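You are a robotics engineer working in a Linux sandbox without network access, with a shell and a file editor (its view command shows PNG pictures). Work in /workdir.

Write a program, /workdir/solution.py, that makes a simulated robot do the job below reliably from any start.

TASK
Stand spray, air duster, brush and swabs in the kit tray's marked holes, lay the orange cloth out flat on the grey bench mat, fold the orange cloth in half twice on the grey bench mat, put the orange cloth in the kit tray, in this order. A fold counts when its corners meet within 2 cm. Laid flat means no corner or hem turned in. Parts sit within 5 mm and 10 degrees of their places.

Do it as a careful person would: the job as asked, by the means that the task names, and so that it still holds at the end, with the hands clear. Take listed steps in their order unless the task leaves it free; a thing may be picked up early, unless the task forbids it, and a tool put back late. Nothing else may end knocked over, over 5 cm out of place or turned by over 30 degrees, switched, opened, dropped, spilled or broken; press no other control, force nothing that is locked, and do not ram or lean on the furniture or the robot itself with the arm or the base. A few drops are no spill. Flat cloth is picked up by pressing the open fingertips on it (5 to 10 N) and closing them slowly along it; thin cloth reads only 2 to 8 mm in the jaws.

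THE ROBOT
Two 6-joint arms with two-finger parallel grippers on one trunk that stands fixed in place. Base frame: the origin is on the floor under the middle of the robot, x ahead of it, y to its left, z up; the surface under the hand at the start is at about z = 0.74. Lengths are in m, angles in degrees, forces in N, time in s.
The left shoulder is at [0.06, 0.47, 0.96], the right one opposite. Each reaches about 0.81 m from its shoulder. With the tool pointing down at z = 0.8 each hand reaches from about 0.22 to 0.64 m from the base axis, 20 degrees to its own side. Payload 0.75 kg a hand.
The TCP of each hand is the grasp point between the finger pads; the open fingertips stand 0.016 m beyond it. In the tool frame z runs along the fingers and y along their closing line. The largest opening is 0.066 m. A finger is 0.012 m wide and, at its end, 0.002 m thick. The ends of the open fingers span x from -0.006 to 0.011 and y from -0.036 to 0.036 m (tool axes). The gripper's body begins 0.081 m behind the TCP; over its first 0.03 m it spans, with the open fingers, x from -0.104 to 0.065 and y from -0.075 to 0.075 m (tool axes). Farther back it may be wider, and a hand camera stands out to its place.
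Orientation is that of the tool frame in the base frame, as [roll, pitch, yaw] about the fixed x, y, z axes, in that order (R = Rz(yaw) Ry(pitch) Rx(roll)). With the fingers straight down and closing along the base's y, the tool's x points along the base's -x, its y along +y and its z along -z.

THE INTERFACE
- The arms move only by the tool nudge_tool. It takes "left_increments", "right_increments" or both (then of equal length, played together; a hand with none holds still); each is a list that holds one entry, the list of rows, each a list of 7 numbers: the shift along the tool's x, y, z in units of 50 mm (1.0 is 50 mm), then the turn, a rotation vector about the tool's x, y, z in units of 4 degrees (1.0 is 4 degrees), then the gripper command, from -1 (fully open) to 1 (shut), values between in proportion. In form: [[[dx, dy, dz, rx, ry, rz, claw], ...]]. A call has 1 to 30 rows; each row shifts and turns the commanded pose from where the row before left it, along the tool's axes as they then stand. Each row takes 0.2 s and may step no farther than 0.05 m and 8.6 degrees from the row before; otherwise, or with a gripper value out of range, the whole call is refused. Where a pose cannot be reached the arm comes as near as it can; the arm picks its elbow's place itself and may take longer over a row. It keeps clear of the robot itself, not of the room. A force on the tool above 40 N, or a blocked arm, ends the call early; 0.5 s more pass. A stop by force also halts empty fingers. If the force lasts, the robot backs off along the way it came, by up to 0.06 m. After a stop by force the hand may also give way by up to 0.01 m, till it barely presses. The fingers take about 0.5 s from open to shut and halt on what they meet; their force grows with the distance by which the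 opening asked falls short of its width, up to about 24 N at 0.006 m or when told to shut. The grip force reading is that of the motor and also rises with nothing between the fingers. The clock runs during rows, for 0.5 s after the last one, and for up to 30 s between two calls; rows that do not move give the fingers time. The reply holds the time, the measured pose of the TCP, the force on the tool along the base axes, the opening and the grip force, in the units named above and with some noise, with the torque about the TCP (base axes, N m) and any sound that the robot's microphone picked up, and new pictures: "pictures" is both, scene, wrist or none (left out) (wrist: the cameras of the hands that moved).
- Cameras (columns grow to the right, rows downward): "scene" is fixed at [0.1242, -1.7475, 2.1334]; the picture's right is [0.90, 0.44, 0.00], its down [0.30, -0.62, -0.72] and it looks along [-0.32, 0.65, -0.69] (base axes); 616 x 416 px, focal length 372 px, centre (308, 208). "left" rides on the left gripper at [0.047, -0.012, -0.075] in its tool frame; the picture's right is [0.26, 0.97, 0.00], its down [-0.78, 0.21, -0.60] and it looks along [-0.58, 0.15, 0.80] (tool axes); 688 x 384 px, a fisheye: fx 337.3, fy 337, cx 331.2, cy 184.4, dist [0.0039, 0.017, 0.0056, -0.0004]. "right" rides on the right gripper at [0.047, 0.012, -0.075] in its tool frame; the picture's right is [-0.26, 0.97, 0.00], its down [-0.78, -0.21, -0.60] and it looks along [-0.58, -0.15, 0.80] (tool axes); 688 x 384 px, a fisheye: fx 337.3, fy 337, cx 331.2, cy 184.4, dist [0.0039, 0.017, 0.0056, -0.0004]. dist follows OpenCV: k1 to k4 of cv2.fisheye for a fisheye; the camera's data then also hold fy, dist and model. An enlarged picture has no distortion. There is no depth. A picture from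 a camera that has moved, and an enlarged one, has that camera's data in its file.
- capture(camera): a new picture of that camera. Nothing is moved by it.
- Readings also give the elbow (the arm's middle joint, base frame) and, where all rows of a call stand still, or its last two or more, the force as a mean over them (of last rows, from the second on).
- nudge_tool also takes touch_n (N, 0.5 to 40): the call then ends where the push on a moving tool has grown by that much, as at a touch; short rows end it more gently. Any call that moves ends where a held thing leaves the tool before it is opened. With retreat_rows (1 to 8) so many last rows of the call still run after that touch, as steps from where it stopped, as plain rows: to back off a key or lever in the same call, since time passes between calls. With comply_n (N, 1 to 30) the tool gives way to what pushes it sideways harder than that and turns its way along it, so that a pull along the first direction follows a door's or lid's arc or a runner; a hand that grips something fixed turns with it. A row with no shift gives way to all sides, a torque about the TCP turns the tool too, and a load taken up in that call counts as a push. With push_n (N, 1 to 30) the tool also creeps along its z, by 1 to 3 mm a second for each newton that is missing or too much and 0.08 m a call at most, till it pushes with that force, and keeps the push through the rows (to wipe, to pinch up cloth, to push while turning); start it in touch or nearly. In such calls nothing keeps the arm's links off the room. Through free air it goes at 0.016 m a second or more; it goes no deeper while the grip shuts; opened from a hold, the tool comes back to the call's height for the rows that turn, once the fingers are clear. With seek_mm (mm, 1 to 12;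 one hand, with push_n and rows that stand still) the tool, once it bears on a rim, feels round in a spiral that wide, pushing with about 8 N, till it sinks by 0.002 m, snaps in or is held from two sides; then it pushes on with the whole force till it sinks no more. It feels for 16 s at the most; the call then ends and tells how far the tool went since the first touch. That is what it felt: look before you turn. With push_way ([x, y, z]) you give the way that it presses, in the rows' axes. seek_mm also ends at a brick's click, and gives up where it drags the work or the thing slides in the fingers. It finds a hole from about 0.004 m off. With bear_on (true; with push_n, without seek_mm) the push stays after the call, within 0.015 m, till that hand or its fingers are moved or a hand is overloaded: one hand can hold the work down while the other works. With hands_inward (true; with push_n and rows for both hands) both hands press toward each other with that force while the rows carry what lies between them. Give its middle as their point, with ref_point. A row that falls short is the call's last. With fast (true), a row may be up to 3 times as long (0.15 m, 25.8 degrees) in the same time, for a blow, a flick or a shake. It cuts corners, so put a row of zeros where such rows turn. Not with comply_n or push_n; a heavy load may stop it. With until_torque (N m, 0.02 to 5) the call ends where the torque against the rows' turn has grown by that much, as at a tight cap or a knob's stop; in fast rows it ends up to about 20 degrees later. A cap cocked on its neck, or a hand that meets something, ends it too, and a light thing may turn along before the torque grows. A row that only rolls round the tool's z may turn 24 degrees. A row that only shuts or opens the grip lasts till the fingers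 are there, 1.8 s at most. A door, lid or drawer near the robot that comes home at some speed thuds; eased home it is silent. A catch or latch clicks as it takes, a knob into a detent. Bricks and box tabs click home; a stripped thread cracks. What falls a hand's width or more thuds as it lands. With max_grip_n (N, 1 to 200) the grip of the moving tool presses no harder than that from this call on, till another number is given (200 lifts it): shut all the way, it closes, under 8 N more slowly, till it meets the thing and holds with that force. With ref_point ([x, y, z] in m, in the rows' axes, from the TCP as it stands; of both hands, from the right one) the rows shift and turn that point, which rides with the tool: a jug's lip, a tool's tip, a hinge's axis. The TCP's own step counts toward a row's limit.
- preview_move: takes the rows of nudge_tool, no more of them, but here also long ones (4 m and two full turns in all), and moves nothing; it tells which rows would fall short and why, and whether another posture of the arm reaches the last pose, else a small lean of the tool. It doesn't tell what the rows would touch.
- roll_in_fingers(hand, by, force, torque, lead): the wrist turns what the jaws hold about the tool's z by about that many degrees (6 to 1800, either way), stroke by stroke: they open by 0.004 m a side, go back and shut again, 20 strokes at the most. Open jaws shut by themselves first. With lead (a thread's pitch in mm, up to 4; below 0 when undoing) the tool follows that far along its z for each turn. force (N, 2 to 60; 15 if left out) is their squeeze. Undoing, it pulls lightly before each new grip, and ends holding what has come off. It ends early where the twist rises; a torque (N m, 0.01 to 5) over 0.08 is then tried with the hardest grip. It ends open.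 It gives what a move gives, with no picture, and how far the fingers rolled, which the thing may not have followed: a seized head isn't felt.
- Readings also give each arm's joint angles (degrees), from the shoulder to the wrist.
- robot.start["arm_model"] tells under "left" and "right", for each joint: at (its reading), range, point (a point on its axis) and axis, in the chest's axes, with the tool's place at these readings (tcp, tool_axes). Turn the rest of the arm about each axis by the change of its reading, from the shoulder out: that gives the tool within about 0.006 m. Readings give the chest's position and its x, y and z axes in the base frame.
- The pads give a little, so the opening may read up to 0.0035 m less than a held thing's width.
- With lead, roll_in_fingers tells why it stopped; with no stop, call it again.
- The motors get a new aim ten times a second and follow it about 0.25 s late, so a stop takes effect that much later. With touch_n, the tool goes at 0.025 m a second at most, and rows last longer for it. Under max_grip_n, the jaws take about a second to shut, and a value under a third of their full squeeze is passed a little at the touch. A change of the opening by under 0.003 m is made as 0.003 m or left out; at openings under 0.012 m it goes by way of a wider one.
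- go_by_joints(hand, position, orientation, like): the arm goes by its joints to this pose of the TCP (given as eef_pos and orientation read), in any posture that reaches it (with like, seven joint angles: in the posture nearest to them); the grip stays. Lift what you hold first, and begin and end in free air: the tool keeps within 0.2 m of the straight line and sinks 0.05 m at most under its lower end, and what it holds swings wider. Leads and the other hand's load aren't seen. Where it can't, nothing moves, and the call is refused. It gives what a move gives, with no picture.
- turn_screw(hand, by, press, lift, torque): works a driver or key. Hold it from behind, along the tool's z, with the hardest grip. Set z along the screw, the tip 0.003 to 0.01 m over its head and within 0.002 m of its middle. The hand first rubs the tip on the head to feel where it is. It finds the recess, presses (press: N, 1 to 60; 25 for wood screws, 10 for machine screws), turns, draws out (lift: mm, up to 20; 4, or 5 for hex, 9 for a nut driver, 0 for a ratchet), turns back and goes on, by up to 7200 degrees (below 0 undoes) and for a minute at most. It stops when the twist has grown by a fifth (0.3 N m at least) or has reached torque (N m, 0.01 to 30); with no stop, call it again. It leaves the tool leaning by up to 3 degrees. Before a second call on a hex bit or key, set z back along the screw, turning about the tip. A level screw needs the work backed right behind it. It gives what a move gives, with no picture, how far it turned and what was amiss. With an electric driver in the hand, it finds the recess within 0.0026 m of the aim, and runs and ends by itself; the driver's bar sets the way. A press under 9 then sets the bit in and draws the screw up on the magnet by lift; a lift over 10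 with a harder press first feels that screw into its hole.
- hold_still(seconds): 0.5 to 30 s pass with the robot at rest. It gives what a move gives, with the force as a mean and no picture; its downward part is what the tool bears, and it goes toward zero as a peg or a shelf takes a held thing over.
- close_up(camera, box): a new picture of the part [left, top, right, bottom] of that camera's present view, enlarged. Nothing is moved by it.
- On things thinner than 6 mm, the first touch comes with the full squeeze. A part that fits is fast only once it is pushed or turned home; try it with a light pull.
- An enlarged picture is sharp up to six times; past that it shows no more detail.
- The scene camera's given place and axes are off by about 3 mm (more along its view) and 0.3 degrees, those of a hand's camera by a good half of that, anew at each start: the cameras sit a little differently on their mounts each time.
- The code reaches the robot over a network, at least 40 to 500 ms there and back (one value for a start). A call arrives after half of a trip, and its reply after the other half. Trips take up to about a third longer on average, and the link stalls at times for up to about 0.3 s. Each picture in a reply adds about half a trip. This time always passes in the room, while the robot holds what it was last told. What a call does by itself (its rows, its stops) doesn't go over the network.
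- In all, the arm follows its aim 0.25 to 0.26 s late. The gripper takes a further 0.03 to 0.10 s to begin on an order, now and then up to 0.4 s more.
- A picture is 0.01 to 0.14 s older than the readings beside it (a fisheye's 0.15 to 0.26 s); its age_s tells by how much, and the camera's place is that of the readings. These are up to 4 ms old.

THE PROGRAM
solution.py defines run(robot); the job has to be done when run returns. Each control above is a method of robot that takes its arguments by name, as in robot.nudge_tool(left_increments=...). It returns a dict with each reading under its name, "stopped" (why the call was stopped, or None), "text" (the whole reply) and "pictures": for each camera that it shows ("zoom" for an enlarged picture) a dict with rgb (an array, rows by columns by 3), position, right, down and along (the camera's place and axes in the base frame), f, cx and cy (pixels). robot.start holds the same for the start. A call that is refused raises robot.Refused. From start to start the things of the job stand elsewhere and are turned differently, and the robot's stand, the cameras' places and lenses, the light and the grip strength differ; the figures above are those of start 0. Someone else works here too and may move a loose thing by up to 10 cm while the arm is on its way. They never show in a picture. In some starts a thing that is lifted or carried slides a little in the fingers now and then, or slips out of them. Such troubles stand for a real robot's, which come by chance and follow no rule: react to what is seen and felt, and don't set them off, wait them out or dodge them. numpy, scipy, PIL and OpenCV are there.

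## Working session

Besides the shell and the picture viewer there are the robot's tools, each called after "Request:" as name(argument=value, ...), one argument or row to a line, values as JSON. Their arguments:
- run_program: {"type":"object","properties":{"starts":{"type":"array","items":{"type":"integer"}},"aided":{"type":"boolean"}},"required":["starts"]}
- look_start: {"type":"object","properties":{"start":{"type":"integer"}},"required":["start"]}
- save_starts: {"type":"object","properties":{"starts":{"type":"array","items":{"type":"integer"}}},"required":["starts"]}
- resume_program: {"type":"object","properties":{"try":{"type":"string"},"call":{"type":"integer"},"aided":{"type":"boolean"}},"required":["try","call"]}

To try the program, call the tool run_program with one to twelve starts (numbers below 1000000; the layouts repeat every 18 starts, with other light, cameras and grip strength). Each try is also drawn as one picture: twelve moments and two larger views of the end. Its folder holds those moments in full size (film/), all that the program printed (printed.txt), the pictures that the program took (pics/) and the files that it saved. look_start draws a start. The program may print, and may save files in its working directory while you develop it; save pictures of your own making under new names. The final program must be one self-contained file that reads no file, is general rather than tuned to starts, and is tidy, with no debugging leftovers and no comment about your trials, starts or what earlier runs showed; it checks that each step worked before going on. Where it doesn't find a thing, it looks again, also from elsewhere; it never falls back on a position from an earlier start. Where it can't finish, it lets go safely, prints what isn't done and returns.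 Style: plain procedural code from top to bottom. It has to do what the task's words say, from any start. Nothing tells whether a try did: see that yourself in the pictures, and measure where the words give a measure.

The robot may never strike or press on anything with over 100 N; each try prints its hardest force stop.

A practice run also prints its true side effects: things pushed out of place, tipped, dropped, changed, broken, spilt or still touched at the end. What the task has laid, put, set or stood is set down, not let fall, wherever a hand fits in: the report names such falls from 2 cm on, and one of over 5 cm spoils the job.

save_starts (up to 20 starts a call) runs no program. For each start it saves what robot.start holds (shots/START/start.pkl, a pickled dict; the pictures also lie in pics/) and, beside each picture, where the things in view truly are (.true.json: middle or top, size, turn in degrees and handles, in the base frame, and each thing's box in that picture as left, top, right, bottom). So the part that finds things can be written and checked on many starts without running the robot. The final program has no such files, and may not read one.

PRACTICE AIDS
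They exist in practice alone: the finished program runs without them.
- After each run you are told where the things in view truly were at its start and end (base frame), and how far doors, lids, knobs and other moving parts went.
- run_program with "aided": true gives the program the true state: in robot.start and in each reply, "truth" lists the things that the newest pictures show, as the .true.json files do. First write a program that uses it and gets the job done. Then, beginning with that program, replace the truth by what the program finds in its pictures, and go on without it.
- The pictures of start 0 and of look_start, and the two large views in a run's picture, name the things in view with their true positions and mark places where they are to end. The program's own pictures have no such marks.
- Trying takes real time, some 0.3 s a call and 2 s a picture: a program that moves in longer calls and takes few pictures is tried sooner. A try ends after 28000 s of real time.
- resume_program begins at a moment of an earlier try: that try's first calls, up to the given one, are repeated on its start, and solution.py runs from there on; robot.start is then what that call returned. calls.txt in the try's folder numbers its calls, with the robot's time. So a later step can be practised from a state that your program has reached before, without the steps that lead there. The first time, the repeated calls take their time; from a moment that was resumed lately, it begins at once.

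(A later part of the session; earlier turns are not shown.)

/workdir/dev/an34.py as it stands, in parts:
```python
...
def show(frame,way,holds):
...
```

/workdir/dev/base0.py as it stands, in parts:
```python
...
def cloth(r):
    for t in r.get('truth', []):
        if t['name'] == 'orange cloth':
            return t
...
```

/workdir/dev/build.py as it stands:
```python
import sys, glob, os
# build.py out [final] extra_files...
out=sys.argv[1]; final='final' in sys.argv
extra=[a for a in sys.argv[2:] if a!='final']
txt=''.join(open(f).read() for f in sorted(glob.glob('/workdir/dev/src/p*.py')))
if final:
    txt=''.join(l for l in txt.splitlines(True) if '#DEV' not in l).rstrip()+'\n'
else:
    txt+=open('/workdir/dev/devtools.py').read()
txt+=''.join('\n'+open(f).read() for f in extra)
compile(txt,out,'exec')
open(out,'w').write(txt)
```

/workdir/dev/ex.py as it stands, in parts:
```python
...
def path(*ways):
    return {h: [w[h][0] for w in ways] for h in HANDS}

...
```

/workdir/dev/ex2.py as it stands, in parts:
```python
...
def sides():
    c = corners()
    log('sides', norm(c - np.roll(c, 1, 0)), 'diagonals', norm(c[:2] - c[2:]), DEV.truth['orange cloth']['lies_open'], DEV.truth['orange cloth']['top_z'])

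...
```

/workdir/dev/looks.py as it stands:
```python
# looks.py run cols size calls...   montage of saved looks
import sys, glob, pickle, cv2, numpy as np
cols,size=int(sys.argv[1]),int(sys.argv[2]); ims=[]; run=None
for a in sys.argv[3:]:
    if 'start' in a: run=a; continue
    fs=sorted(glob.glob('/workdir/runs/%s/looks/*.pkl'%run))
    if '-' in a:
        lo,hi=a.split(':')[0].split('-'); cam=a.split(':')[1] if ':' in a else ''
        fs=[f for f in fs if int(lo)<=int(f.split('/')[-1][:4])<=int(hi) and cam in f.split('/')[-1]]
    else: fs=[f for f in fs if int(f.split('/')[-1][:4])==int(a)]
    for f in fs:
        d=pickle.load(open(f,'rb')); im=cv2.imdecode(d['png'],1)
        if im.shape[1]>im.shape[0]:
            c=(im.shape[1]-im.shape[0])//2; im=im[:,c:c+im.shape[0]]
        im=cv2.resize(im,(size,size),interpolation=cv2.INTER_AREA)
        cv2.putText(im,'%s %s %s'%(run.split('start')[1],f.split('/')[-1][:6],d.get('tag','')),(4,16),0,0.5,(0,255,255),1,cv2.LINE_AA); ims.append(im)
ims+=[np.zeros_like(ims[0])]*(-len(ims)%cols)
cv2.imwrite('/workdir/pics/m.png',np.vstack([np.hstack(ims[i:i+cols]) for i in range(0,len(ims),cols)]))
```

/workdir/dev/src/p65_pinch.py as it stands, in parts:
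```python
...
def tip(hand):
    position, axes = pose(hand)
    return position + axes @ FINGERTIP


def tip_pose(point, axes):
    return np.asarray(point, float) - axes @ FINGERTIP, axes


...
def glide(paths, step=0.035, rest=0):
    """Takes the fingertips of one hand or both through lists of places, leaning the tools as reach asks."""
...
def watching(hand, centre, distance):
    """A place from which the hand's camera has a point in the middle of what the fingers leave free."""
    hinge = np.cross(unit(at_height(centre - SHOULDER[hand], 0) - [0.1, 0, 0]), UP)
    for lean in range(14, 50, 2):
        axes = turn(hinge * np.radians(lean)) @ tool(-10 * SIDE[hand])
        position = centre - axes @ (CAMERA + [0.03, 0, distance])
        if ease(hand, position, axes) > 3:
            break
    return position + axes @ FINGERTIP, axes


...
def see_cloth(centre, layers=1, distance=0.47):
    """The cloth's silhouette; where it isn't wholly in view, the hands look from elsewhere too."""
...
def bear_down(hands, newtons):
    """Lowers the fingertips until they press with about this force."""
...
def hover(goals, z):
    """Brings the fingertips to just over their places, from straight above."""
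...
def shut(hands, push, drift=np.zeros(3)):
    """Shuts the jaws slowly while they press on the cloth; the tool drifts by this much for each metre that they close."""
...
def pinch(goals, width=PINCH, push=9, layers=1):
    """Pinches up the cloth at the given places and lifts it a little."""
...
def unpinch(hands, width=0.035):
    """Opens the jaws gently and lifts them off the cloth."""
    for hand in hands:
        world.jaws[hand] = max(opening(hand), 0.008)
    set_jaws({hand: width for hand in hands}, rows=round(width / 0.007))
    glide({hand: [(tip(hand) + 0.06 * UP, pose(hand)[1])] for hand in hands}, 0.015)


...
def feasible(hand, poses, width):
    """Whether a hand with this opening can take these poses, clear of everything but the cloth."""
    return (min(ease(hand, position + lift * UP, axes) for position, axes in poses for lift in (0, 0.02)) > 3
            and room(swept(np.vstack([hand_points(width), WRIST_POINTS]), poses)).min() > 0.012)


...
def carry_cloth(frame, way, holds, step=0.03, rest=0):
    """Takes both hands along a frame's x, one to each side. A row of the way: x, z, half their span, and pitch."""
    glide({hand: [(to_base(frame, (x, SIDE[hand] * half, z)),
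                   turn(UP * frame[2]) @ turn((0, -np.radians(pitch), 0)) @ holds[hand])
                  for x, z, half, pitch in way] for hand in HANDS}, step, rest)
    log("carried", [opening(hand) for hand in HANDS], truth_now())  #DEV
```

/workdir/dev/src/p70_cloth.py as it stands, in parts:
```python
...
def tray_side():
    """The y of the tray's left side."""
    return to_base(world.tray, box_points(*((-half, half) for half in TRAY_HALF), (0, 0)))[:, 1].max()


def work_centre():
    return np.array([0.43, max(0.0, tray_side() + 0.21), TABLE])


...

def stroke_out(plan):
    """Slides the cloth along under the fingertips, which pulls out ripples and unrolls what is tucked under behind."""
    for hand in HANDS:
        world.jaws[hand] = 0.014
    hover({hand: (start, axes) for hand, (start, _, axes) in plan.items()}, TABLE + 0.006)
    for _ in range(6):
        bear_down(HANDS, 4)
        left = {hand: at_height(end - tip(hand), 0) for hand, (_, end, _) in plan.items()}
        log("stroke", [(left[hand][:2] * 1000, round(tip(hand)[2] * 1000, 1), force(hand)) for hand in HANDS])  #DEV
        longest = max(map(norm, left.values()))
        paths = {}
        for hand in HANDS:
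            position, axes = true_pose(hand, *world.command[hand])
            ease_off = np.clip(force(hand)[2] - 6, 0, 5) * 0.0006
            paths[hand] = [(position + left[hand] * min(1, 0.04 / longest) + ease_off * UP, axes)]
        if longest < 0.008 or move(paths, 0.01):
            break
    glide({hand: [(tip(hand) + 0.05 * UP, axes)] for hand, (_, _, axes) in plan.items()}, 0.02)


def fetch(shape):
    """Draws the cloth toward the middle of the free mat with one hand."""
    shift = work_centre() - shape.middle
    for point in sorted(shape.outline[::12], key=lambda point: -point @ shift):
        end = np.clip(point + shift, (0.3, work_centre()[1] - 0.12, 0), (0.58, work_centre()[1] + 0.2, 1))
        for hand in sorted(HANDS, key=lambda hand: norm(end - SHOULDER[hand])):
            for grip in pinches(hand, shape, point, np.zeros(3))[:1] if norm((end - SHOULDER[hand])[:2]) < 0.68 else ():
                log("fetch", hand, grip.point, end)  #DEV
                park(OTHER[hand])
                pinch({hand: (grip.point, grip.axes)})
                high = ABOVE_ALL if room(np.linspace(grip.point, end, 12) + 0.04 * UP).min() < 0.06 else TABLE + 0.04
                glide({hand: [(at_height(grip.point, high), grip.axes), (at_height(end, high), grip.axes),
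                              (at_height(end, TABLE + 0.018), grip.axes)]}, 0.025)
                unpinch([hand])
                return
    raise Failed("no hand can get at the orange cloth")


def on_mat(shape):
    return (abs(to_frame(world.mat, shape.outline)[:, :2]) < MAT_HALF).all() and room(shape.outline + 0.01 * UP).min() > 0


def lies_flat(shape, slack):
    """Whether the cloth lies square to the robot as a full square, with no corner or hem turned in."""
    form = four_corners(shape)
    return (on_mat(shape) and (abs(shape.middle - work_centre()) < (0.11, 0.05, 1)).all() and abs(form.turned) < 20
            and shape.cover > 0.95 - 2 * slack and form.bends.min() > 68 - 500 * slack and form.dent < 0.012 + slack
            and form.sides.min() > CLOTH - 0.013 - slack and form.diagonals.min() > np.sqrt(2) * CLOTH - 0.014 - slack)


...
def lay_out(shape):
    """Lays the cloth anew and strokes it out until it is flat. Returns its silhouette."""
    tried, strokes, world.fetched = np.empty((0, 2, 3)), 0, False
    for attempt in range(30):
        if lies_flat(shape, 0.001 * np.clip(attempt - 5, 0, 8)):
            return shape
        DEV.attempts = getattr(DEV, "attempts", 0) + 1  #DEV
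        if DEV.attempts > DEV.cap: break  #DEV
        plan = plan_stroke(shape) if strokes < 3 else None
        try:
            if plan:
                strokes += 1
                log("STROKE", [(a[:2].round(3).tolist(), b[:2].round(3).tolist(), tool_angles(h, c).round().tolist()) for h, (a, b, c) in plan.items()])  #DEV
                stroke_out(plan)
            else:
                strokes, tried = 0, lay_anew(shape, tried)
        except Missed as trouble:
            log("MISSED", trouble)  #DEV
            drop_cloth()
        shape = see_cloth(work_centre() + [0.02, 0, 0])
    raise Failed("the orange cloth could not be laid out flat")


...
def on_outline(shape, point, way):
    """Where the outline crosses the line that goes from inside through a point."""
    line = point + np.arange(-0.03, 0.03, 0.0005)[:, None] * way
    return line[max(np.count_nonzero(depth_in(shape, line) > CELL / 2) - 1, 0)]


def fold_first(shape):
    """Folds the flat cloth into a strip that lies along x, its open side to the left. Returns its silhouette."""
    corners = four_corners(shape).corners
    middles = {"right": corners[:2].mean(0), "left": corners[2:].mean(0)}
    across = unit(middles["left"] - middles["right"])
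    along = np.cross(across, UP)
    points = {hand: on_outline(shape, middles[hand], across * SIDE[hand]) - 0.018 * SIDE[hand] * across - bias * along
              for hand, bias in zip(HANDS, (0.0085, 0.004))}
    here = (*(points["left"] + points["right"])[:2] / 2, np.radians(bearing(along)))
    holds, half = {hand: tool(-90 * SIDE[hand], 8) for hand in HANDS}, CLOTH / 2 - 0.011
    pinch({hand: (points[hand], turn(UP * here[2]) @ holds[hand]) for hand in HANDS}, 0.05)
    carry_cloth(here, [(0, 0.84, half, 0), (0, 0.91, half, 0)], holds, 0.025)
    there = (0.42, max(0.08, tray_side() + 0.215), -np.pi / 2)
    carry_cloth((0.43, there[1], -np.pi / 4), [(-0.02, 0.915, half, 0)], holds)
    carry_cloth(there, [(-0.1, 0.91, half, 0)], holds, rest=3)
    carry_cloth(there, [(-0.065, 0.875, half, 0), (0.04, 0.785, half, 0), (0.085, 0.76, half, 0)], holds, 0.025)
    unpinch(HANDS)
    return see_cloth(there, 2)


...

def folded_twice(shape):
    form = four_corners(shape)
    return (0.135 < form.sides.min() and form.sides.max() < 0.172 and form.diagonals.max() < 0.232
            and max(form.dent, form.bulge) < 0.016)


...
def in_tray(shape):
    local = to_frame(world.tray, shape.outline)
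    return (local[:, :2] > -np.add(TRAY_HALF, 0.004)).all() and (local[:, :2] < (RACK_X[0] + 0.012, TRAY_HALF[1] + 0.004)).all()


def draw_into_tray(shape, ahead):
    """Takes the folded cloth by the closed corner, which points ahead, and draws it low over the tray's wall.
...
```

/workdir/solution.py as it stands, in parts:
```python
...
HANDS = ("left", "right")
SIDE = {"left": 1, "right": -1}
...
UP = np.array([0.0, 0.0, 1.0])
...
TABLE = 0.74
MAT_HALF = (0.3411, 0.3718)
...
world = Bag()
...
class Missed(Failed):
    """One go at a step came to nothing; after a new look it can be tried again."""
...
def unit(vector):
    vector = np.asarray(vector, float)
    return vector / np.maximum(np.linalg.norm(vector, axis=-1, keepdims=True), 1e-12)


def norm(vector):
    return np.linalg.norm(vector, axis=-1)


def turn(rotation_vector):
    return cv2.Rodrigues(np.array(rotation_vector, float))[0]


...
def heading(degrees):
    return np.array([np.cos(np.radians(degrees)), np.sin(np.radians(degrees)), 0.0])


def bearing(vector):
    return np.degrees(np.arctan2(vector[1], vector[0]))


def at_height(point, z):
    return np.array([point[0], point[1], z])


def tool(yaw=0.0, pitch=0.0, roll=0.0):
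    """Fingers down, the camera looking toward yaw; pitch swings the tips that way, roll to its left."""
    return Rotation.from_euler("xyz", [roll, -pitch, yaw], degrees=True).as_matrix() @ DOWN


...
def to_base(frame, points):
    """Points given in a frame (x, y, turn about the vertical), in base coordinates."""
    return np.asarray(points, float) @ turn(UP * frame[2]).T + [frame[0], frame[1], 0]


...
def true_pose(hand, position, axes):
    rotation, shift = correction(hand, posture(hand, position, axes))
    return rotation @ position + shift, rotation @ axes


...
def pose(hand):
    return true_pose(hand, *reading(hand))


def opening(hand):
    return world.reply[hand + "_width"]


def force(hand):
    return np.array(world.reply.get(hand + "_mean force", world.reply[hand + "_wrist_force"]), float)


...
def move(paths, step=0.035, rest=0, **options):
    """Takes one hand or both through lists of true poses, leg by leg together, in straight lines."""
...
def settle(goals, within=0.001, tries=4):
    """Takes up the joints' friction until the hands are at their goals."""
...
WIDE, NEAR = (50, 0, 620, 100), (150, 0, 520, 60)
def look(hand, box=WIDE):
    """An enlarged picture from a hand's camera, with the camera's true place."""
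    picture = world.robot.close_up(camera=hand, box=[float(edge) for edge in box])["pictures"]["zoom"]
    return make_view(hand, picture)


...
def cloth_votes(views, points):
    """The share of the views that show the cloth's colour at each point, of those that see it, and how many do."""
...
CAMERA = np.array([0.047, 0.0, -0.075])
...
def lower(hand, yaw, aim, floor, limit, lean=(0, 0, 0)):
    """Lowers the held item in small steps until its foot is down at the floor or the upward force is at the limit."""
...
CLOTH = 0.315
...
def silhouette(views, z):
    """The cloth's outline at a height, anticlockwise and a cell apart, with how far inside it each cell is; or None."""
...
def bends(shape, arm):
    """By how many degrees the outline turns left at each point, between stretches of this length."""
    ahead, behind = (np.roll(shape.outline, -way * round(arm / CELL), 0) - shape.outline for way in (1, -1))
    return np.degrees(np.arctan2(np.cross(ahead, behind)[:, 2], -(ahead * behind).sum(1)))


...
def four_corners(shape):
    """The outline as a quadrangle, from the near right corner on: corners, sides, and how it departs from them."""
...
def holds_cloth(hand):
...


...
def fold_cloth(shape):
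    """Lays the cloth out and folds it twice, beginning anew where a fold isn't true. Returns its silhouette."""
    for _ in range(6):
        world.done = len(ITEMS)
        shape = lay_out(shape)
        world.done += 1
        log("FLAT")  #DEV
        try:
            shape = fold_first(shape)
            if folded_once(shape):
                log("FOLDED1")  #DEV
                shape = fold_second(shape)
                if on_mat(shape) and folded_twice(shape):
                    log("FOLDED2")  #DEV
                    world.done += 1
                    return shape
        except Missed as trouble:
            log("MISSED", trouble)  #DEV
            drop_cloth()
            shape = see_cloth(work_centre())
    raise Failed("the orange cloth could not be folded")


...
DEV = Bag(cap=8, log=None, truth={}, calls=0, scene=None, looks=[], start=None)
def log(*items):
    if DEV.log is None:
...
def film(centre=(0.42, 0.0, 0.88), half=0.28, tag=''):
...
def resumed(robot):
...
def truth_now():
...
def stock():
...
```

```bash
cd /workdir; cp -r dev/src dev/src_0900; python3 - <<'EOF'
import re
p=open('dev/src/p65_pinch.py').read()
p=p.replace("position = centre - axes @ (CAMERA + [0.03, 0, distance])","position = centre - axes @ (CAMERA + [-0.1 * distance, 0, distance])")
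p=p.replace('''    """Opens the jaws gently and lifts them off the cloth."""''','''    """Opens the jaws gently and draws them back off the cloth."""''')
p=p.replace('''    glide({hand: [(tip(hand) + 0.06 * UP, pose(hand)[1])] for hand in hands}, 0.015)
''','''    glide({hand: [(tip(hand) - 0.05 * pose(hand)[1][:, 2] + 0.01 * UP, pose(hand)[1])] for hand in hands}, 0.015)


def stroke(plan, width, layers=1, step=0.04):
    """Slides the fingertips of one hand or both from a start to an end, pressing lightly. They stay down."""
    for hand in plan:
        world.jaws[hand] = width
    hover({hand: (start, axes) for hand, (start, _, axes) in plan.items()}, TABLE + 0.003 * (layers + 1))
    for _ in range(10):
        bear_down(plan, 4)
        paths = {}
        log("stroke", [(((end - tip(hand))[:2] * 1000).round(1).tolist(), round(float(tip(hand)[2]) * 1000, 1), float(force(hand)[2])) for hand, (_, end, _) in plan.items()])  #DEV
        for hand, (start, end, _) in plan.items():
            way, rest = unit(end - start), at_height(end - tip(hand), 0)
            if rest @ way > 0.1 * norm(end - start):
                position, axes = true_pose(hand, *world.command[hand])
                shift = way * min(rest @ way + 0.001, step) + 0.7 * (rest - way * (rest @ way))
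                paths[hand] = [(position + shift + np.clip(force(hand)[2] - 6, 0, 5) * 0.0006 * UP, axes)]
        if not paths or move(paths, 0.01):
            return
''')
p=p.replace('''    """Takes both hands along a frame's x, one to each side. A row of the way: x, z, half their span, and pitch."""
    glide({hand: [(to_base(frame, (x, SIDE[hand] * half, z)),
                   turn(UP * frame[2]) @ turn((0, -np.radians(pitch), 0)) @ holds[hand])
                  for x, z, half, pitch in way] for hand in HANDS}, step, rest)''','''    """Takes both hands along a frame's x, one to each side.

    A row of the way: x, z, half their span, and the pitch of both or of each.
    """
    glide({hand: [(to_base(frame, (x, SIDE[hand] * half, z)),
                   turn(UP * frame[2]) @ turn((0, -np.radians(pitch[-index]), 0)) @ holds[hand])
                  for x, z, half, *pitch in way] for index, hand in enumerate(HANDS)}, step, rest)''')
p=p.replace('''    log("carried", [opening(hand) for hand in HANDS], truth_now())  #DEV''','''    log("carried", [opening(hand) for hand in HANDS], [(tip(hand) * 1000).round().astype(int).tolist() for hand in HANDS], truth_now())  #DEV''')
open('dev/src/p65_pinch.py','w').write(p)

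c=open('dev/src/p70_cloth.py').read()
a=c.index('def stroke_out(plan):'); b=c.index('def fetch(shape):')
c=c[:a]+'''def stroke_out(plan):
    """Slides the cloth along under the fingertips, which pulls out ripples and unrolls what is tucked under behind."""
    stroke(plan, 0.014)
    glide({hand: [(tip(hand) + 0.05 * UP, axes)] for hand, (_, _, axes) in plan.items()}, 0.02)


'''+c[b:]
c=c.replace('''    return (on_mat(shape) and (abs(shape.middle - work_centre()) < (0.11, 0.05, 1)).all() and abs(form.turned) < 20
            and shape.cover > 0.95 - 2 * slack and form.bends.min() > 68 - 500 * slack and form.dent < 0.012 + slack''','''    return (on_mat(shape) and abs(form.turned) < 20
            and shape.cover > 0.95 - 2 * slack and form.bends.min() > 61 - 500 * slack and form.dent < 0.012 + slack''')
c=c.replace('''        if lies_flat(shape, 0.001 * np.clip(attempt - 5, 0, 8)):''','''        if lies_flat(shape, 0.001 * np.clip(attempt - 5, 0, 8)) and len(plan_first_fold(shape)) == 2:''')
c=c.replace("shape = see_cloth(work_centre() + [0.02, 0, 0])","shape = see_cloth(work_centre())")
a=c.index('def fold_first(shape):'); b=c.index('def folded_twice(shape):')
c=c[:a]+'''def plan_first_fold(shape):
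    """The pinches at the middles of the left and the right hem, as far as the hands can get there."""
    corners, plan = four_corners(shape).corners, {}
    middles = {"right": corners[:2].mean(0), "left": corners[2:].mean(0)}
    across = unit(middles["left"] - middles["right"])
    for hand, pitch in product(HANDS, (8, 16, 24, 32)):
        point = on_outline(shape, middles[hand], across * SIDE[hand]) - 0.018 * SIDE[hand] * across
        axes = tool(bearing(-SIDE[hand] * across), pitch)
        if hand not in plan and feasible(hand, [tip_pose(point, axes)], 0.05):
            plan[hand] = point, axes
    return plan


def frame_between(left, right):
    """The frame midway between two points, with the first on its left."""
    return (*(left + right)[:2] / 2, np.radians(bearing(left - right) - 90))


def fold_first(shape):
    """Folds the flat cloth into a strip that lies along x, its open side to the left. Returns its silhouette."""
    plan = plan_first_fold(shape)
    pinch(plan, 0.05)
    log("held", [(tip(hand) * 1000).round().astype(int).tolist() for hand in HANDS], truth_now())  #DEV
    holds, half = {hand: tool(-90 * SIDE[hand], 8) for hand in HANDS}, CLOTH / 2 - 0.011
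    carry_cloth(frame_between(*(plan[hand][0] for hand in HANDS)), [(0, 0.84, half, 0), (0, 0.91, half, 0)], holds, 0.025)
    there = (0.42, max(tray_side() + 0.215, min(0.11, world.mat[1] + MAT_HALF[1] - 0.135)), -np.pi / 2)
    carry_cloth((0.43, there[1], -np.pi / 4), [(-0.02, 0.915, half, 0)], holds)
    carry_cloth(there, [(-0.1, 0.91, half, 0)], holds, rest=3)
    holds["left"] = tool(-90, -20)
    carry_cloth(there, [(-0.065, 0.875, half, 0), (0.04, 0.785, half, 0), (0.085, 0.76, half, 0)], holds, 0.025)
    unpinch(HANDS)
    return see_cloth(there, 2, 0.42)


def sides_of(strip):
    """Points on the strip's closed and open side, at a fifth, half and four fifths of its length."""
    corners = four_corners(strip).corners
    across = np.cross(UP, unit(corners[1:3].sum(0) - corners[::3].sum(0)))
    return [np.array([on_outline(strip, near + share * (far - near), way * across) for share in (0.2, 0.5, 0.8)])
            for near, far, way in ((*corners[:2], -1), (*corners[:1:-1], 1))]


def folded_once(shape):
    form, widths = four_corners(shape), norm(np.subtract(*sides_of(shape)))
    log("widths", widths)  #DEV
    return (on_mat(shape) and abs(form.sides[::2] - CLOTH).max() < 0.014 and 0.138 < widths.min() and widths.max() < 0.163
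            and form.dent < 0.014 and form.bulge < 0.022 and abs(form.turned) < 12)


# The fingertips' run-up to the strip's lower hem: how far outside it and how high. They pass over
# the lower layer and push the upper one back.
RUN_UP = [(0.046, 0.05), (0.046, 0.035), (0.039, 0.018), (0.027, 0.010), (0.014, 0.008), (0.0, 0.008)]
PRESSED_LAYER = 0.0024


def outer_hem(point, outward):
    """Where the left hand's camera sees the cloth end, near a point of its outline."""
    steps = np.arange(-0.045, 0.025, 0.0005)
    grid = (at_height(point, TABLE + 0.005) + steps[:, None, None] * outward
            + np.linspace(-0.015, 0.015, 7)[:, None] * np.cross(UP, outward))
    covered = cloth_votes([look("left", NEAR)], grid)[0] > 0.5
    if not covered.any(0).all():
        raise Missed("the cloth's hem is not where it was")
    return point + outward * np.median(np.where(covered, steps[:, None], -1).max(0))


def take_lower_hem(opened, closed, axes):
    """Pinches the strip's lower layer alone at its open side, while the right hand draws the upper one back.

    A pinch takes only what the fingertips touch; the upper layer rides on the lower.
    """
    across = unit(opened - closed)
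    world.jaws["left"] = 0.044
    hover({"left": (opened + 0.03 * across, axes["left"])}, TABLE + 0.004)
    bear_down(["left"], 4)
    floor, inset, drawn = tip("left")[2], 0.011, 0.02
    start = closed + 0.026 * across
    for _ in range(4):
        glide({"left": [(at_height(tip("left"), TABLE + 0.03), axes["left"]), (opened + 0.02 * across + 0.07 * UP, axes["left"])]}, 0.02, rest=2)
        log("hem before", (outer_hem(opened, across) - opened) @ across)  #DEV
        if drawn:
            stroke({"right": (start, start - drawn * across, axes["right"])}, 0.047, 2, 0.015)
            start = at_height(tip("right"), TABLE)
        goal = outer_hem(opened, across) - inset * across
        log("hem after", (goal - opened) @ across + inset, truth_now())  #DEV
        for out, up in RUN_UP:
            settle({"left": tip_pose(at_height(goal + out * across, floor + up), axes["left"])}, tries=1)
        log("slid", (tip("left") - at_height(goal, floor)) * 1000)  #DEV
        bear_down(["left"], 9)
        layers = round((tip("left")[2] - floor) / PRESSED_LAYER)
        log("lower", layers, (tip("left") - at_height(goal, floor)) * 1000, force("left"), truth_now())  #DEV
        look("left", WIDE)  #DEV
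        if layers == 1:
            shut(["left"], 9)
            return
        inset, drawn = (inset + 0.005, 0.0) if layers < 1 else (inset, 0.007)
    raise Missed("the cloth's lower hem could not be bared")


def fold_second(shape):
    """Folds the strip into a square with its closed corner at the near right. Returns its silhouette."""
    closed, opened = (side[1] for side in sides_of(shape))
    holds = {"left": tool(-90, 10), "right": tool(-90, -20)}
    axes = {hand: turn(UP * frame_between(opened, closed)[2]) @ holds[hand] for hand in HANDS}
    log("sides", closed, opened)  #DEV
    take_lower_hem(opened, closed, axes)
    shut(["right"], 9)
    log("held", [opening(hand) for hand in HANDS], [(tip(hand) * 1000).round().astype(int).tolist() for hand in HANDS], truth_now())  #DEV
    if not all(map(holds_cloth, HANDS)):
        raise Missed("the strip could not be pinched")
    half = norm((tip("left") - tip("right"))[:2]) / 2 + 0.003
    carry_cloth(frame_between(*map(tip, HANDS)), [(0, 0.84, half, 0), (0, 0.93, half, 0)], holds, 0.025)
    there = (0.48, max(0.04, tray_side() + 0.2), 0.0)
    carry_cloth(there, [(0.085, 0.92, half, 15)], holds, rest=3)
    look("left", WIDE)  #DEV
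    film((0.55, there[1], 0.85), 0.15, tag="hang2")  #DEV
    # The more the left hand trails, the less the layers shift as they bend at its jaws.
    carry_cloth(there, [(0.05, 0.885, half, 20, 15), (-0.055, 0.795, half, 40, 15), (-0.10, 0.772, half, 52, 15)], holds, 0.025)
    unpinch(HANDS)
    return see_cloth((0.45, there[1]), 3, 0.34)


'''+c[b:]
open('dev/src/p70_cloth.py','w').write(c)
EOF
grep -n "def bear_down" -A14 dev/src/p65_pinch.py | head -5; python3 dev/build.py solution.py dev/r_fold2.py; cat dev/r_fold2.py; python3 -m pyflakes solution.py 2>/dev/null | head
```

```text
101:def bear_down(hands, newtons):
102-    """Lowers the fingertips until they press with about this force."""
103-    for _ in range(12):
104-        rows = {}
105-        for hand in hands:
def run(robot):
    resumed(robot)
    stock()
    try:
        shape = see_cloth((0.42, 0.06), 2)
        shape = fold_second(shape)
        log('folded_twice', folded_twice(shape))
    except Failed as e:
        print('FAILED', e); log('FAILED', e)
```

```bash
cd /workdir; sed -i 's/grid = (at_height(point, TABLE + 0.005) + steps/grid = (at_height(point, TABLE + 0.003) + steps/' dev/src/p70_cloth.py; cat > dev/r_fold2.py <<'EOF'
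def run(robot):
    resumed(robot)
    stock()
    try:
        shape = see_cloth((0.42, 0.06), 2, 0.42)
        log('folded_once', folded_once(shape))
        shape = fold_second(shape)
        log('folded_twice', folded_twice(shape))
        shape = draw_into_tray(shape, heading(225))
        log("END", shape is not None and in_tray(shape), shape is not None and folded_twice(shape))
    except Failed as e:
        print('FAILED', e); log('FAILED', e)
EOF
python3 dev/build.py solution.py dev/r_fold2.py
```

```text
(no output)
```

Request:
resume_program(
  try="033_start4",
  call=305,
  aided=true,
)

```text
start 4: the program ran to its end; ended at 474 s after 34 calls; force stops 0; side effects: kit cloth is still touched; picture: runs/056_start4/film.png
truly, at the start (base frame, m): screen spray bottle middle [0.259, 0.098, 0.795], turned 136.0 degrees; air duster can middle [0.602, 0.207, 0.802], turned -110.0 degrees; keyboard brush middle [0.29, 0.163, 0.788], turned -58.0 degrees; swab tube middle [0.378, 0.142, 0.783], turned -144.0 degrees; orange cloth middle [0.449, -0.031, 0.759], its own corners [[0.348, 0.009, 0.767], [0.433, -0.053, 0.743], [0.527, -0.183, 0.748], [0.535, 0.1, 0.745]], 38% lying open; grey bench mat top [0.484, -0.048, 0.74], turned -90.0 degrees; kit tray top [0.315, -0.29, 0.744], turned -90.0 degrees; kit tray middle [0.355, -0.29, 0.757], turned -90.0 degrees
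truly, at the end (base frame, m): screen spray bottle middle [0.473, -0.211, 0.799], turned 98.0 degrees; air duster can middle [0.471, -0.267, 0.806], turned -105.0 degrees; keyboard brush middle [0.471, -0.323, 0.792], turned -67.0 degrees; swab tube middle [0.471, -0.371, 0.787], turned -132.0 degrees; orange cloth middle [0.402, 0.055, 0.747], its own corners [[0.263, 0.14, 0.755], [0.264, 0.137, 0.748], [0.549, 0.128, 0.743], [0.543, 0.137, 0.745]], 49% lying open; grey bench mat top [0.484, -0.048, 0.74], turned -90.0 degrees; kit tray top [0.315, -0.29, 0.744], turned -90.0 degrees; kit tray middle [0.355, -0.29, 0.757], turned -90.0 degrees
FAILED the strip could not be pinched
```

```bash
cd /workdir; cat runs/056*/log.txt | cut -c1-260; python3 dev/looks.py 5 330 056_start4 10-200
```

```text
[5 429] SEEN cover 0.52 mid [405, 60] sides [320, 153, 313, 152] diag [347, 356] bends [80, 89, 61, 85] dent 2 bulge 8 turn 0 
[5 429]   TRUE 0.51 top 0.759 sides [4, 318, 18, 317] diag [319, 316] [[246, 134, 756], [247, 130, 748], [565, 118, 744], [563, 136, 743]] 
[5 429] widths [0.1595, 0.1616, 0.1596]
[5 429] folded_once True
[5 429] sides [0.4088, -0.0196, 0.74] [0.4023, 0.1419, 0.74]
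[10 438] hem before -0.003
[13 445] stroke [([2.4, -18.0], 745.0, 7.7)]
[14 446] stroke [([3.9, -13.9], 745.1, 5.4)]
[15 447] stroke [([5.8, -4.2], 745.0, 4.3)]
[16 448] stroke [([5.8, -2.1], 744.9, 3.6)]
[17 448] stroke [([5.1, -1.3], 745.0, 3.3)]
[18 448] hem after -0.013 ([[250, 133, 756], [249, 130, 749], [564, 119, 743], [557, 134, 744]], 0.51, 0.757)
[24 454] slid [-0.1508, 0.1925, 7.1243]
[27 456] lower 1 [0.4783, -0.0151, 2.3273] [-3.5, 3.8, 8.1] ([[252, 133, 755], [250, 130, 749], [564, 119, 743], [554, 134, 745]], 0.5, 0.764)
[33 474] held [0.0053, 0.0012] [[406, 115, 744], [413, -23, 744]] ([[266, 138, 755], [267, 135, 748], [552, 125, 743], [546, 134, 745]], 0.49, 0.771)
[33 474] FAILED the strip could not be pinched
```

View /workdir/pics/m.png

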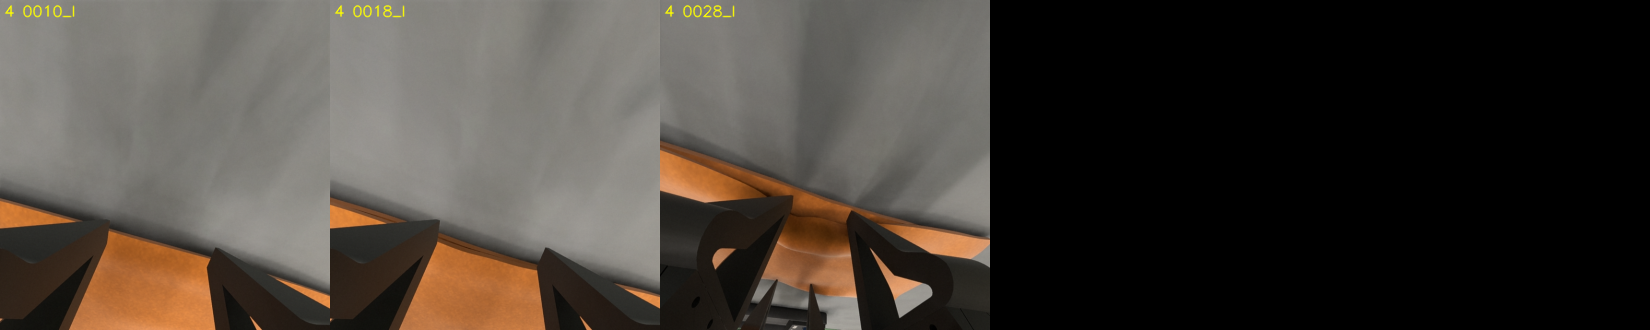

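```bash
cd /workdir; python3 - <<'EOF'
c=open('dev/src/p70_cloth.py').read()
c=c.replace('''    shut(["right"], 9)
    log("held"''','''    pinch({"right": (tip("right"), axes["right"])}, 0.047, layers=2)
    log("held"''')
c=c.replace('''    if not all(map(holds_cloth, HANDS)):
        raise Missed("the strip could not be pinched")''','''    if not holds_cloth("left"):
        raise Missed("the cloth's lower hem could not be pinched")''')
c=c.replace("0.138 < widths.min() and widths.max() < 0.163","0.14 < widths.min() and widths.max() < 0.169")
open('dev/src/p70_cloth.py','w').write(c)
EOF
python3 dev/build.py solution.py dev/r_fold2.py
```

```text
(no output)
```

Request:
resume_program(
  try="033_start4",
  call=305,
  aided=true,
)

```text
start 4: the program ran to its end; ended at 527 s after 65 calls; force stops 0; side effects: none; picture: runs/057_start4/film.png
truly, at the start (base frame, m): screen spray bottle middle [0.259, 0.098, 0.795], turned 136.0 degrees; air duster can middle [0.602, 0.207, 0.802], turned -110.0 degrees; keyboard brush middle [0.29, 0.163, 0.788], turned -58.0 degrees; swab tube middle [0.378, 0.142, 0.783], turned -144.0 degrees; orange cloth middle [0.449, -0.031, 0.759], its own corners [[0.348, 0.009, 0.767], [0.433, -0.053, 0.743], [0.527, -0.183, 0.748], [0.535, 0.1, 0.745]], 38% lying open; grey bench mat top [0.484, -0.048, 0.74], turned -90.0 degrees; kit tray top [0.315, -0.29, 0.744], turned -90.0 degrees; kit tray middle [0.355, -0.29, 0.757], turned -90.0 degrees
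truly, at the end (base frame, m): screen spray bottle middle [0.473, -0.211, 0.799], turned 98.0 degrees; air duster can middle [0.471, -0.267, 0.806], turned -105.0 degrees; keyboard brush middle [0.471, -0.323, 0.792], turned -67.0 degrees; swab tube middle [0.471, -0.371, 0.787], turned -132.0 degrees; orange cloth middle [0.338, -0.3, 0.758], its own corners [[0.29, -0.209, 0.747], [0.31, -0.198, 0.747], [0.318, -0.198, 0.752], [0.312, -0.2, 0.761]], 26% lying open; grey bench mat top [0.484, -0.048, 0.74], turned -90.0 degrees; kit tray top [0.315, -0.29, 0.744], turned -90.0 degrees; kit tray middle [0.355, -0.29, 0.757], turned -90.0 degrees; key cap middle [0.275, -0.527, 0.757], turned 0.0 degrees; key cap middle [0.315, -0.527, 0.757], turned -90.0 degrees; key cap middle [0.355, -0.527, 0.757], turned -90.0 degrees; key cap middle [0.395, -0.527, 0.757], turned -90.0 degrees; key cap middle [0.275, -0.565, 0.757], turned -90.0 degrees; key cap middle [0.315, -0.565, 0.757], turned -90.0 degrees; key cap middle [0.355, -0.565, 0.757], turned 0.0 degrees; key cap middle [0.435, -0.527, 0.757], turned -90.0 degrees
```

```bash
cd /workdir; cat runs/057*/log.txt | grep -v "stroke \[" | cut -c1-260; python3 dev/looks.py 4 360 057_start4 30-200
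```

```text
[5 429] SEEN cover 0.52 mid [406, 60] sides [321, 152, 313, 152] diag [347, 356] bends [80, 90, 64, 85] dent 3 bulge 8 turn 0 
[5 429]   TRUE 0.51 top 0.759 sides [4, 318, 18, 317] diag [319, 316] [[246, 134, 756], [247, 130, 748], [565, 118, 744], [563, 136, 743]] 
[5 429] widths [0.1597, 0.1616, 0.1596]
[5 429] folded_once True
[5 429] sides [0.4094, -0.0197, 0.74] [0.4023, 0.1418, 0.74]
[10 438] hem before -0.003
[17 448] hem after -0.013 ([[250, 133, 756], [249, 130, 749], [564, 119, 743], [556, 133, 744]], 0.51, 0.757)
[23 453] slid [0.4677, -0.6203, 7.1366]
[26 455] lower 1 [1.5834, -1.7077, 2.2866] [-2.4, 2.1, 8.9] ([[253, 133, 754], [250, 130, 749], [564, 119, 743], [554, 133, 745]], 0.5, 0.763)
[34 468] down [('right', array([-0.4833, -2.1213,  4.5294]), np.float64(9.1))]
[36 472] pinched [0.0082]
[36 472] held [0.006, 0.0082] [[405, 114, 744], [403, -20, 750]] ([[265, 131, 756], [266, 130, 749], [549, 121, 743], [545, 128, 746]], 0.46, 0.779)
[37 475] carried [0.0053, 0.0082] [[395, 114, 910], [393, -20, 906]] ([[368, 123, 777], [370, 119, 769], [410, 123, 764], [419, 130, 779]], 0.12, 0.929)
[38 478] carried [0.0053, 0.0077] [[556, 105, 909], [557, -28, 907]] ([[546, 113, 773], [550, 112, 766], [578, 114, 765], [583, 119, 780]], 0.11, 0.929)
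[40 478] hang2 cloth [[0.529, 0.113, 0.775], [0.532, 0.113, 0.768], [0.561, 0.114, 0.764], [0.568, 0.119, 0.778]] 0.11 0.929
[41 482] carried [0.0053, 0.0079] [[377, 106, 770], [376, -32, 758]] ([[499, 115, 743], [519, 105, 743], [523, 105, 748], [518, 114, 754]], 0.26, 0.785)
[46 493] SEEN cover 0.27 mid [444, 33] sides [165, 155, 156, 152] diag [218, 227] bends [63, 79, 73, 48] dent 3 bulge 6 turn 1 
[46 493]   TRUE 0.27 top 0.769 sides [22, 5, 11, 19] diag [27, 9] [[499, 115, 743], [519, 105, 743], [524, 105, 748], [518, 114, 754]] SPREAD 27
[46 493] folded_twice True
[58 509] swept 0.0096 [26.1997, 25.5936, 7.8778] ([[499, 115, 743], [519, 105, 743], [520, 103, 748], [514, 108, 757]], 0.25, 0.775)
[59 516] drawn 0.0089 ([[292, -211, 747], [312, -201, 747], [321, -202, 752], [314, -204, 761]], 0.24, 0.787)
[64 527] end cloth [[0.292, -0.211, 0.747], [0.312, -0.201, 0.747], [0.32, -0.201, 0.752], [0.314, -0.203, 0.761]] 0.26 0.783
[64 527] SEEN cover 0.28 mid [345, -301] sides [157, 164, 130, 162] diag [216, 217] bends [63, 52, 50, 62] dent 2 bulge 17 turn -18 
[64 527]   TRUE 0.26 top 0.783 sides [23, 8, 6, 24] diag [30, 3] [[292, -211, 747], [312, -201, 747], [320, -201, 752], [314, -203, 761]] SPREAD 30
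[64 527] END True False
```

View /workdir/pics/m.png

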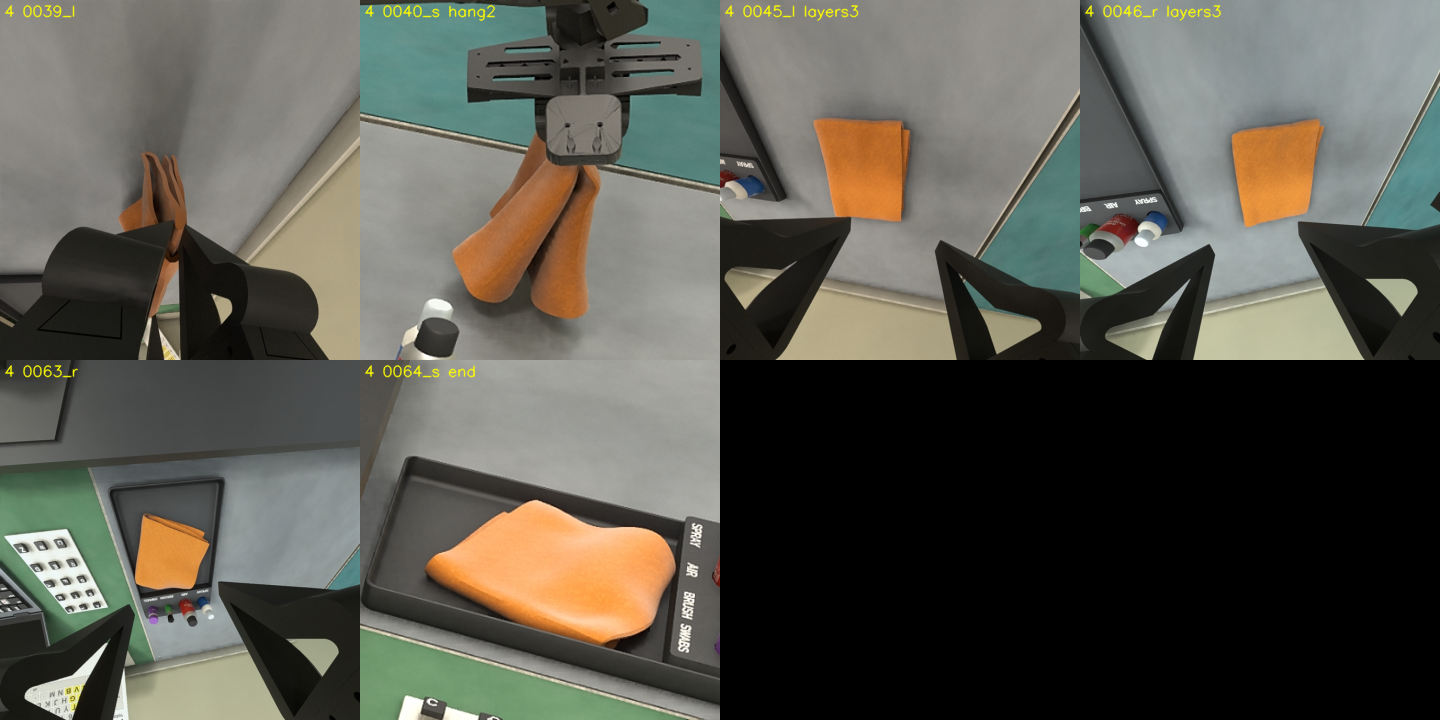

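```bash
cd /workdir; cat > dev/an39.py <<'EOF'
import sys; sys.path.insert(0,'/workdir/dev')
from an34 import *
holds={'left':tool(-90,10),'right':tool(-90,-20)}
for fr in ((0.50,0.04,0),(0.53,0.04,0),(0.48,0.12,0)):
    print(fr)
    show(fr,[(0.085,0.92,.068,35,25),(0.085,0.92,.068,55,35),(0.085,0.92,.068,75,45),(0.05,0.885,.068,75,40),(0.0,0.84,.068,70,35),(-.045,.795,.068,60,30),(-.08,.772,.068,52,25)],holds)
EOF
python3 dev/an39.py | cut -c1-220
```

```text
(0.5, 0.04, 0)
x 0.085 z 0.920 p 35 25 l [0.58 0.11] ease  18 leaned  0 J [19. 44. 44.] low 0.907 plat 0.249 | r [ 0.58 -0.03] ease   4 leaned  0 J [  1.  59. 125.] low 0.910 plat 0.273 gap 0.029
x 0.085 z 0.920 p 55 35 l [0.58 0.11] ease  12 leaned  0 J [67. 27. -0.] low 0.903 plat 0.186 | r [ 0.58 -0.03] ease  12 leaned  0 J [ -9.  42. 130.] low 0.907 plat 0.244 gap 0.030
x 0.085 z 0.920 p 75 45 l [0.58 0.11] ease  25 leaned  0 J [119.  40. -48.] low 0.870 plat 0.153 | r [ 0.58 -0.03] ease  14 leaned  0 J [-26.  29. 143.] low 0.904 plat 0.216 gap 0.036
x 0.050 z 0.885 p 75 40 l [0.55 0.11] ease  31 leaned  0 J [122.  46. -56.] low 0.835 plat 0.118 | r [ 0.55 -0.03] ease  12 leaned  0 J [-25.  27. 146.] low 0.870 plat 0.194 gap 0.043
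x 0.000 z 0.840 p 70 35 l [0.5  0.11] ease  32 leaned  0 J [120.  48. -61.] low 0.799 plat 0.072 | r [ 0.5  -0.03] ease   8 leaned  0 J [-27.  23. 154.] low 0.827 plat 0.161 gap 0.043
x -0.045 z 0.795 p 60 30 l [0.46 0.11] ease  28 leaned  0 J [113.  43. -62.] low 0.773 plat 0.044 | r [ 0.46 -0.03] ease   4 leaned  0 J [-28.  19. 160.] low 0.783 plat 0.131 gap 0.036
x -0.080 z 0.772 p 52 25 l [0.42 0.11] ease  22 leaned  0 J [106.  37. -60.] low 0.755 plat 0.047 | r [ 0.42 -0.03] ease   3 leaned  0 J [-21.  18. 157.] low 0.762 plat 0.115 gap 0.033
(0.53, 0.04, 0)
x 0.085 z 0.920 p 35 25 l [0.62 0.11] ease  13 leaned  0 J [16. 48. 49.] low 0.907 plat 0.263 | r [ 0.62 -0.03] ease -26 leaned  6 J [  2.  52. 123.] low 0.908 plat 0.285 gap 0.032
x 0.085 z 0.920 p 55 35 l [0.62 0.11] ease  12 leaned  0 J [61. 27.  8.] low 0.903 plat 0.210 | r [ 0.62 -0.03] ease   5 leaned  0 J [ -6.  48. 126.] low 0.907 plat 0.268 gap 0.030
x 0.085 z 0.920 p 75 45 l [0.62 0.11] ease  21 leaned  0 J [118.  36. -45.] low 0.870 plat 0.183 | r [ 0.62 -0.03] ease  12 leaned  0 J [-20.  32. 136.] low 0.904 plat 0.239 gap 0.036
x 0.050 z 0.885 p 75 40 l [0.58 0.11] ease  27 leaned  0 J [123.  42. -54.] low 0.835 plat 0.148 | r [ 0.58 -0.03] ease  15 leaned  0 J [-19.  30. 139.] low 0.870 plat 0.218 gap 0.043
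x 0.000 z 0.840 p 70 35 l [0.53 0.11] ease  29 leaned  0 J [121.  45. -60.] low 0.799 plat 0.102 | r [ 0.53 -0.03] ease  10 leaned  0 J [-21.  25. 145.] low 0.827 plat 0.183 gap 0.043
x -0.045 z 0.795 p 60 30 l [0.49 0.11] ease  25 leaned  0 J [114.  40. -60.] low 0.773 plat 0.070 | r [ 0.49 -0.03] ease   6 leaned  0 J [-21.  21. 150.] low 0.783 plat 0.154 gap 0.036
x -0.080 z 0.772 p 52 25 l [0.45 0.11] ease  20 leaned  0 J [107.  35. -57.] low 0.755 plat 0.053 | r [ 0.45 -0.03] ease   5 leaned  0 J [-15.  20. 148.] low 0.762 plat 0.136 gap 0.033
(0.48, 0.12, 0)
x 0.085 z 0.920 p 35 25 l [0.56 0.19] ease  19 leaned  0 J [17. 34. 49.] low 0.907 plat 0.239 | r [0.56 0.05] ease -42 leaned 12 J [ -5.  44. 135.] low 0.907 plat 0.232 gap 0.037
x 0.085 z 0.920 p 55 35 l [0.56 0.19] ease   5 leaned  0 J [ 85.  20. -17.] low 0.903 plat 0.184 | r [0.56 0.05] ease  -6 leaned  4 J [-15.  47. 139.] low 0.906 plat 0.222 gap 0.030
x 0.085 z 0.920 p 75 45 l [0.56 0.19] ease  26 leaned  0 J [134.  41. -63.] low 0.870 plat 0.133 | r [0.56 0.05] ease   6 leaned  0 J [-27.  42. 146.] low 0.904 plat 0.206 gap 0.036
x 0.050 z 0.885 p 75 40 l [0.53 0.19] ease  33 leaned  0 J [136.  49. -70.] low 0.835 plat 0.098 | r [0.53 0.05] ease  11 leaned  0 J [-26.  38. 150.] low 0.870 plat 0.186 gap 0.043
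x 0.000 z 0.840 p 70 35 l [0.48 0.19] ease  36 leaned  0 J [133.  52. -75.] low 0.799 plat 0.052 | r [0.48 0.05] ease  11 leaned  0 J [-27.  33. 158.] low 0.827 plat 0.155 gap 0.043
x -0.045 z 0.795 p 60 30 l [0.44 0.19] ease  31 leaned  0 J [128.  46. -78.] low 0.773 plat 0.040 | r [0.44 0.05] ease   6 leaned  0 J [-27.  30. 163.] low 0.783 plat 0.122 gap 0.036
x -0.080 z 0.772 p 52 25 l [0.4  0.19] ease  25 leaned  0 J [124.  40. -78.] low 0.755 plat 0.036 | r [0.4  0.05] ease   7 leaned  0 J [-22.  28. 162.] low 0.762 plat 0.101 gap 0.033
```

```bash
cd /workdir; sed -n '340,347p' runs/057_start4/calls.txt | cut -c1-150; cat > dev/e29.py <<'EOF'
def run(robot):
    resumed(robot)
    stock()
    holds = {"left": tool(-90, 10), "right": tool(-90, -20)}
    half = 0.070
    there = (0.52, 0.04, 0.0)
    log('start', truth_now())
    carry_cloth(there, [(0.085, 0.94, half, 75, 45)], holds, rest=4)
    look("left", WIDE)
    carry_cloth(there, [(0.075, 0.91, half, 75, 45), (0.05, 0.885, half, 75, 40), (0.0, 0.84, half, 70, 35)], holds, 0.025)
    look("left", WIDE)
    carry_cloth(there, [(-0.045, 0.80, half, 60, 30), (-0.08, 0.777, half, 55, 25)], holds, 0.025)
    look("left", WIDE)
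    unpinch(HANDS)
    see_cloth((0.51, there[1]), 3, 0.34)
EOF
python3 dev/build.py solution.py dev/e29.py
```

```text
340 467.8 s nudge_tool
341 470.7 s nudge_tool
342 472.1 s nudge_tool
343 474.8 s nudge_tool
344 477.6 s nudge_tool
345 477.7 s close_up
346 478.0 s close_up
347 481.7 s nudge_tool
```

Request:
resume_program(
  try="057_start4",
  call=344,
  aided=true,
)

```text
start 4: the program ran to its end; ended at 499 s after 14 calls; force stops 0; side effects: none; picture: runs/058_start4/film.png
truly, at the start (base frame, m): screen spray bottle middle [0.259, 0.098, 0.795], turned 136.0 degrees; air duster can middle [0.602, 0.207, 0.802], turned -110.0 degrees; keyboard brush middle [0.29, 0.163, 0.788], turned -58.0 degrees; swab tube middle [0.378, 0.142, 0.783], turned -144.0 degrees; orange cloth middle [0.449, -0.031, 0.759], its own corners [[0.348, 0.009, 0.767], [0.433, -0.053, 0.743], [0.527, -0.183, 0.748], [0.535, 0.1, 0.745]], 38% lying open; grey bench mat top [0.484, -0.048, 0.74], turned -90.0 degrees; kit tray top [0.315, -0.29, 0.744], turned -90.0 degrees; kit tray middle [0.355, -0.29, 0.757], turned -90.0 degrees
truly, at the end (base frame, m): screen spray bottle middle [0.473, -0.211, 0.799], turned 98.0 degrees; air duster can middle [0.471, -0.267, 0.806], turned -105.0 degrees; keyboard brush middle [0.471, -0.323, 0.792], turned -67.0 degrees; swab tube middle [0.471, -0.371, 0.787], turned -132.0 degrees; orange cloth middle [0.497, 0.042, 0.752], its own corners [[0.555, 0.123, 0.743], [0.571, 0.121, 0.743], [0.579, 0.116, 0.748], [0.578, 0.111, 0.754]], 28% lying open; grey bench mat top [0.484, -0.048, 0.74], turned -90.0 degrees; kit tray top [0.315, -0.29, 0.744], turned -90.0 degrees; kit tray middle [0.355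, -0.29, 0.757], turned -90.0 degrees
```

```bash
cd /workdir; cat runs/058*/log.txt | grep -v "stroke \[" | cut -c1-260; python3 dev/looks.py 5 330 058_start4 0-200
```

```text
[2 480] start ([[537, 116, 768], [541, 115, 762], [569, 116, 759], [574, 121, 773]], 0.1, 0.924)
[3 483] carried [0.0053, 0.0074] [[601, 105, 933], [600, -26, 910]] ([[600, 126, 789], [598, 133, 796], [625, 137, 803], [632, 138, 817]], 0.11, 0.943)
[5 485] carried [0.0053, 0.0074] [[517, 105, 836], [513, -29, 818]] ([[562, 123, 743], [572, 129, 743], [588, 128, 744], [596, 125, 745]], 0.18, 0.847)
[7 488] carried [0.0053, 0.0072] [[434, 110, 765], [434, -28, 761]] ([[558, 120, 743], [575, 118, 743], [582, 114, 748], [581, 109, 754]], 0.27, 0.779)
[13 499] SEEN cover 0.28 mid [504, 37] sides [163, 156, 151, 156] diag [218, 224] bends [64, 63, 49, 53] dent 0 bulge 8 turn 0 
[13 499]   TRUE 0.28 top 0.773 sides [16, 9, 5, 26] diag [25, 12] [[558, 120, 743], [574, 118, 743], [582, 113, 748], [581, 108, 754]] SPREAD 26
```

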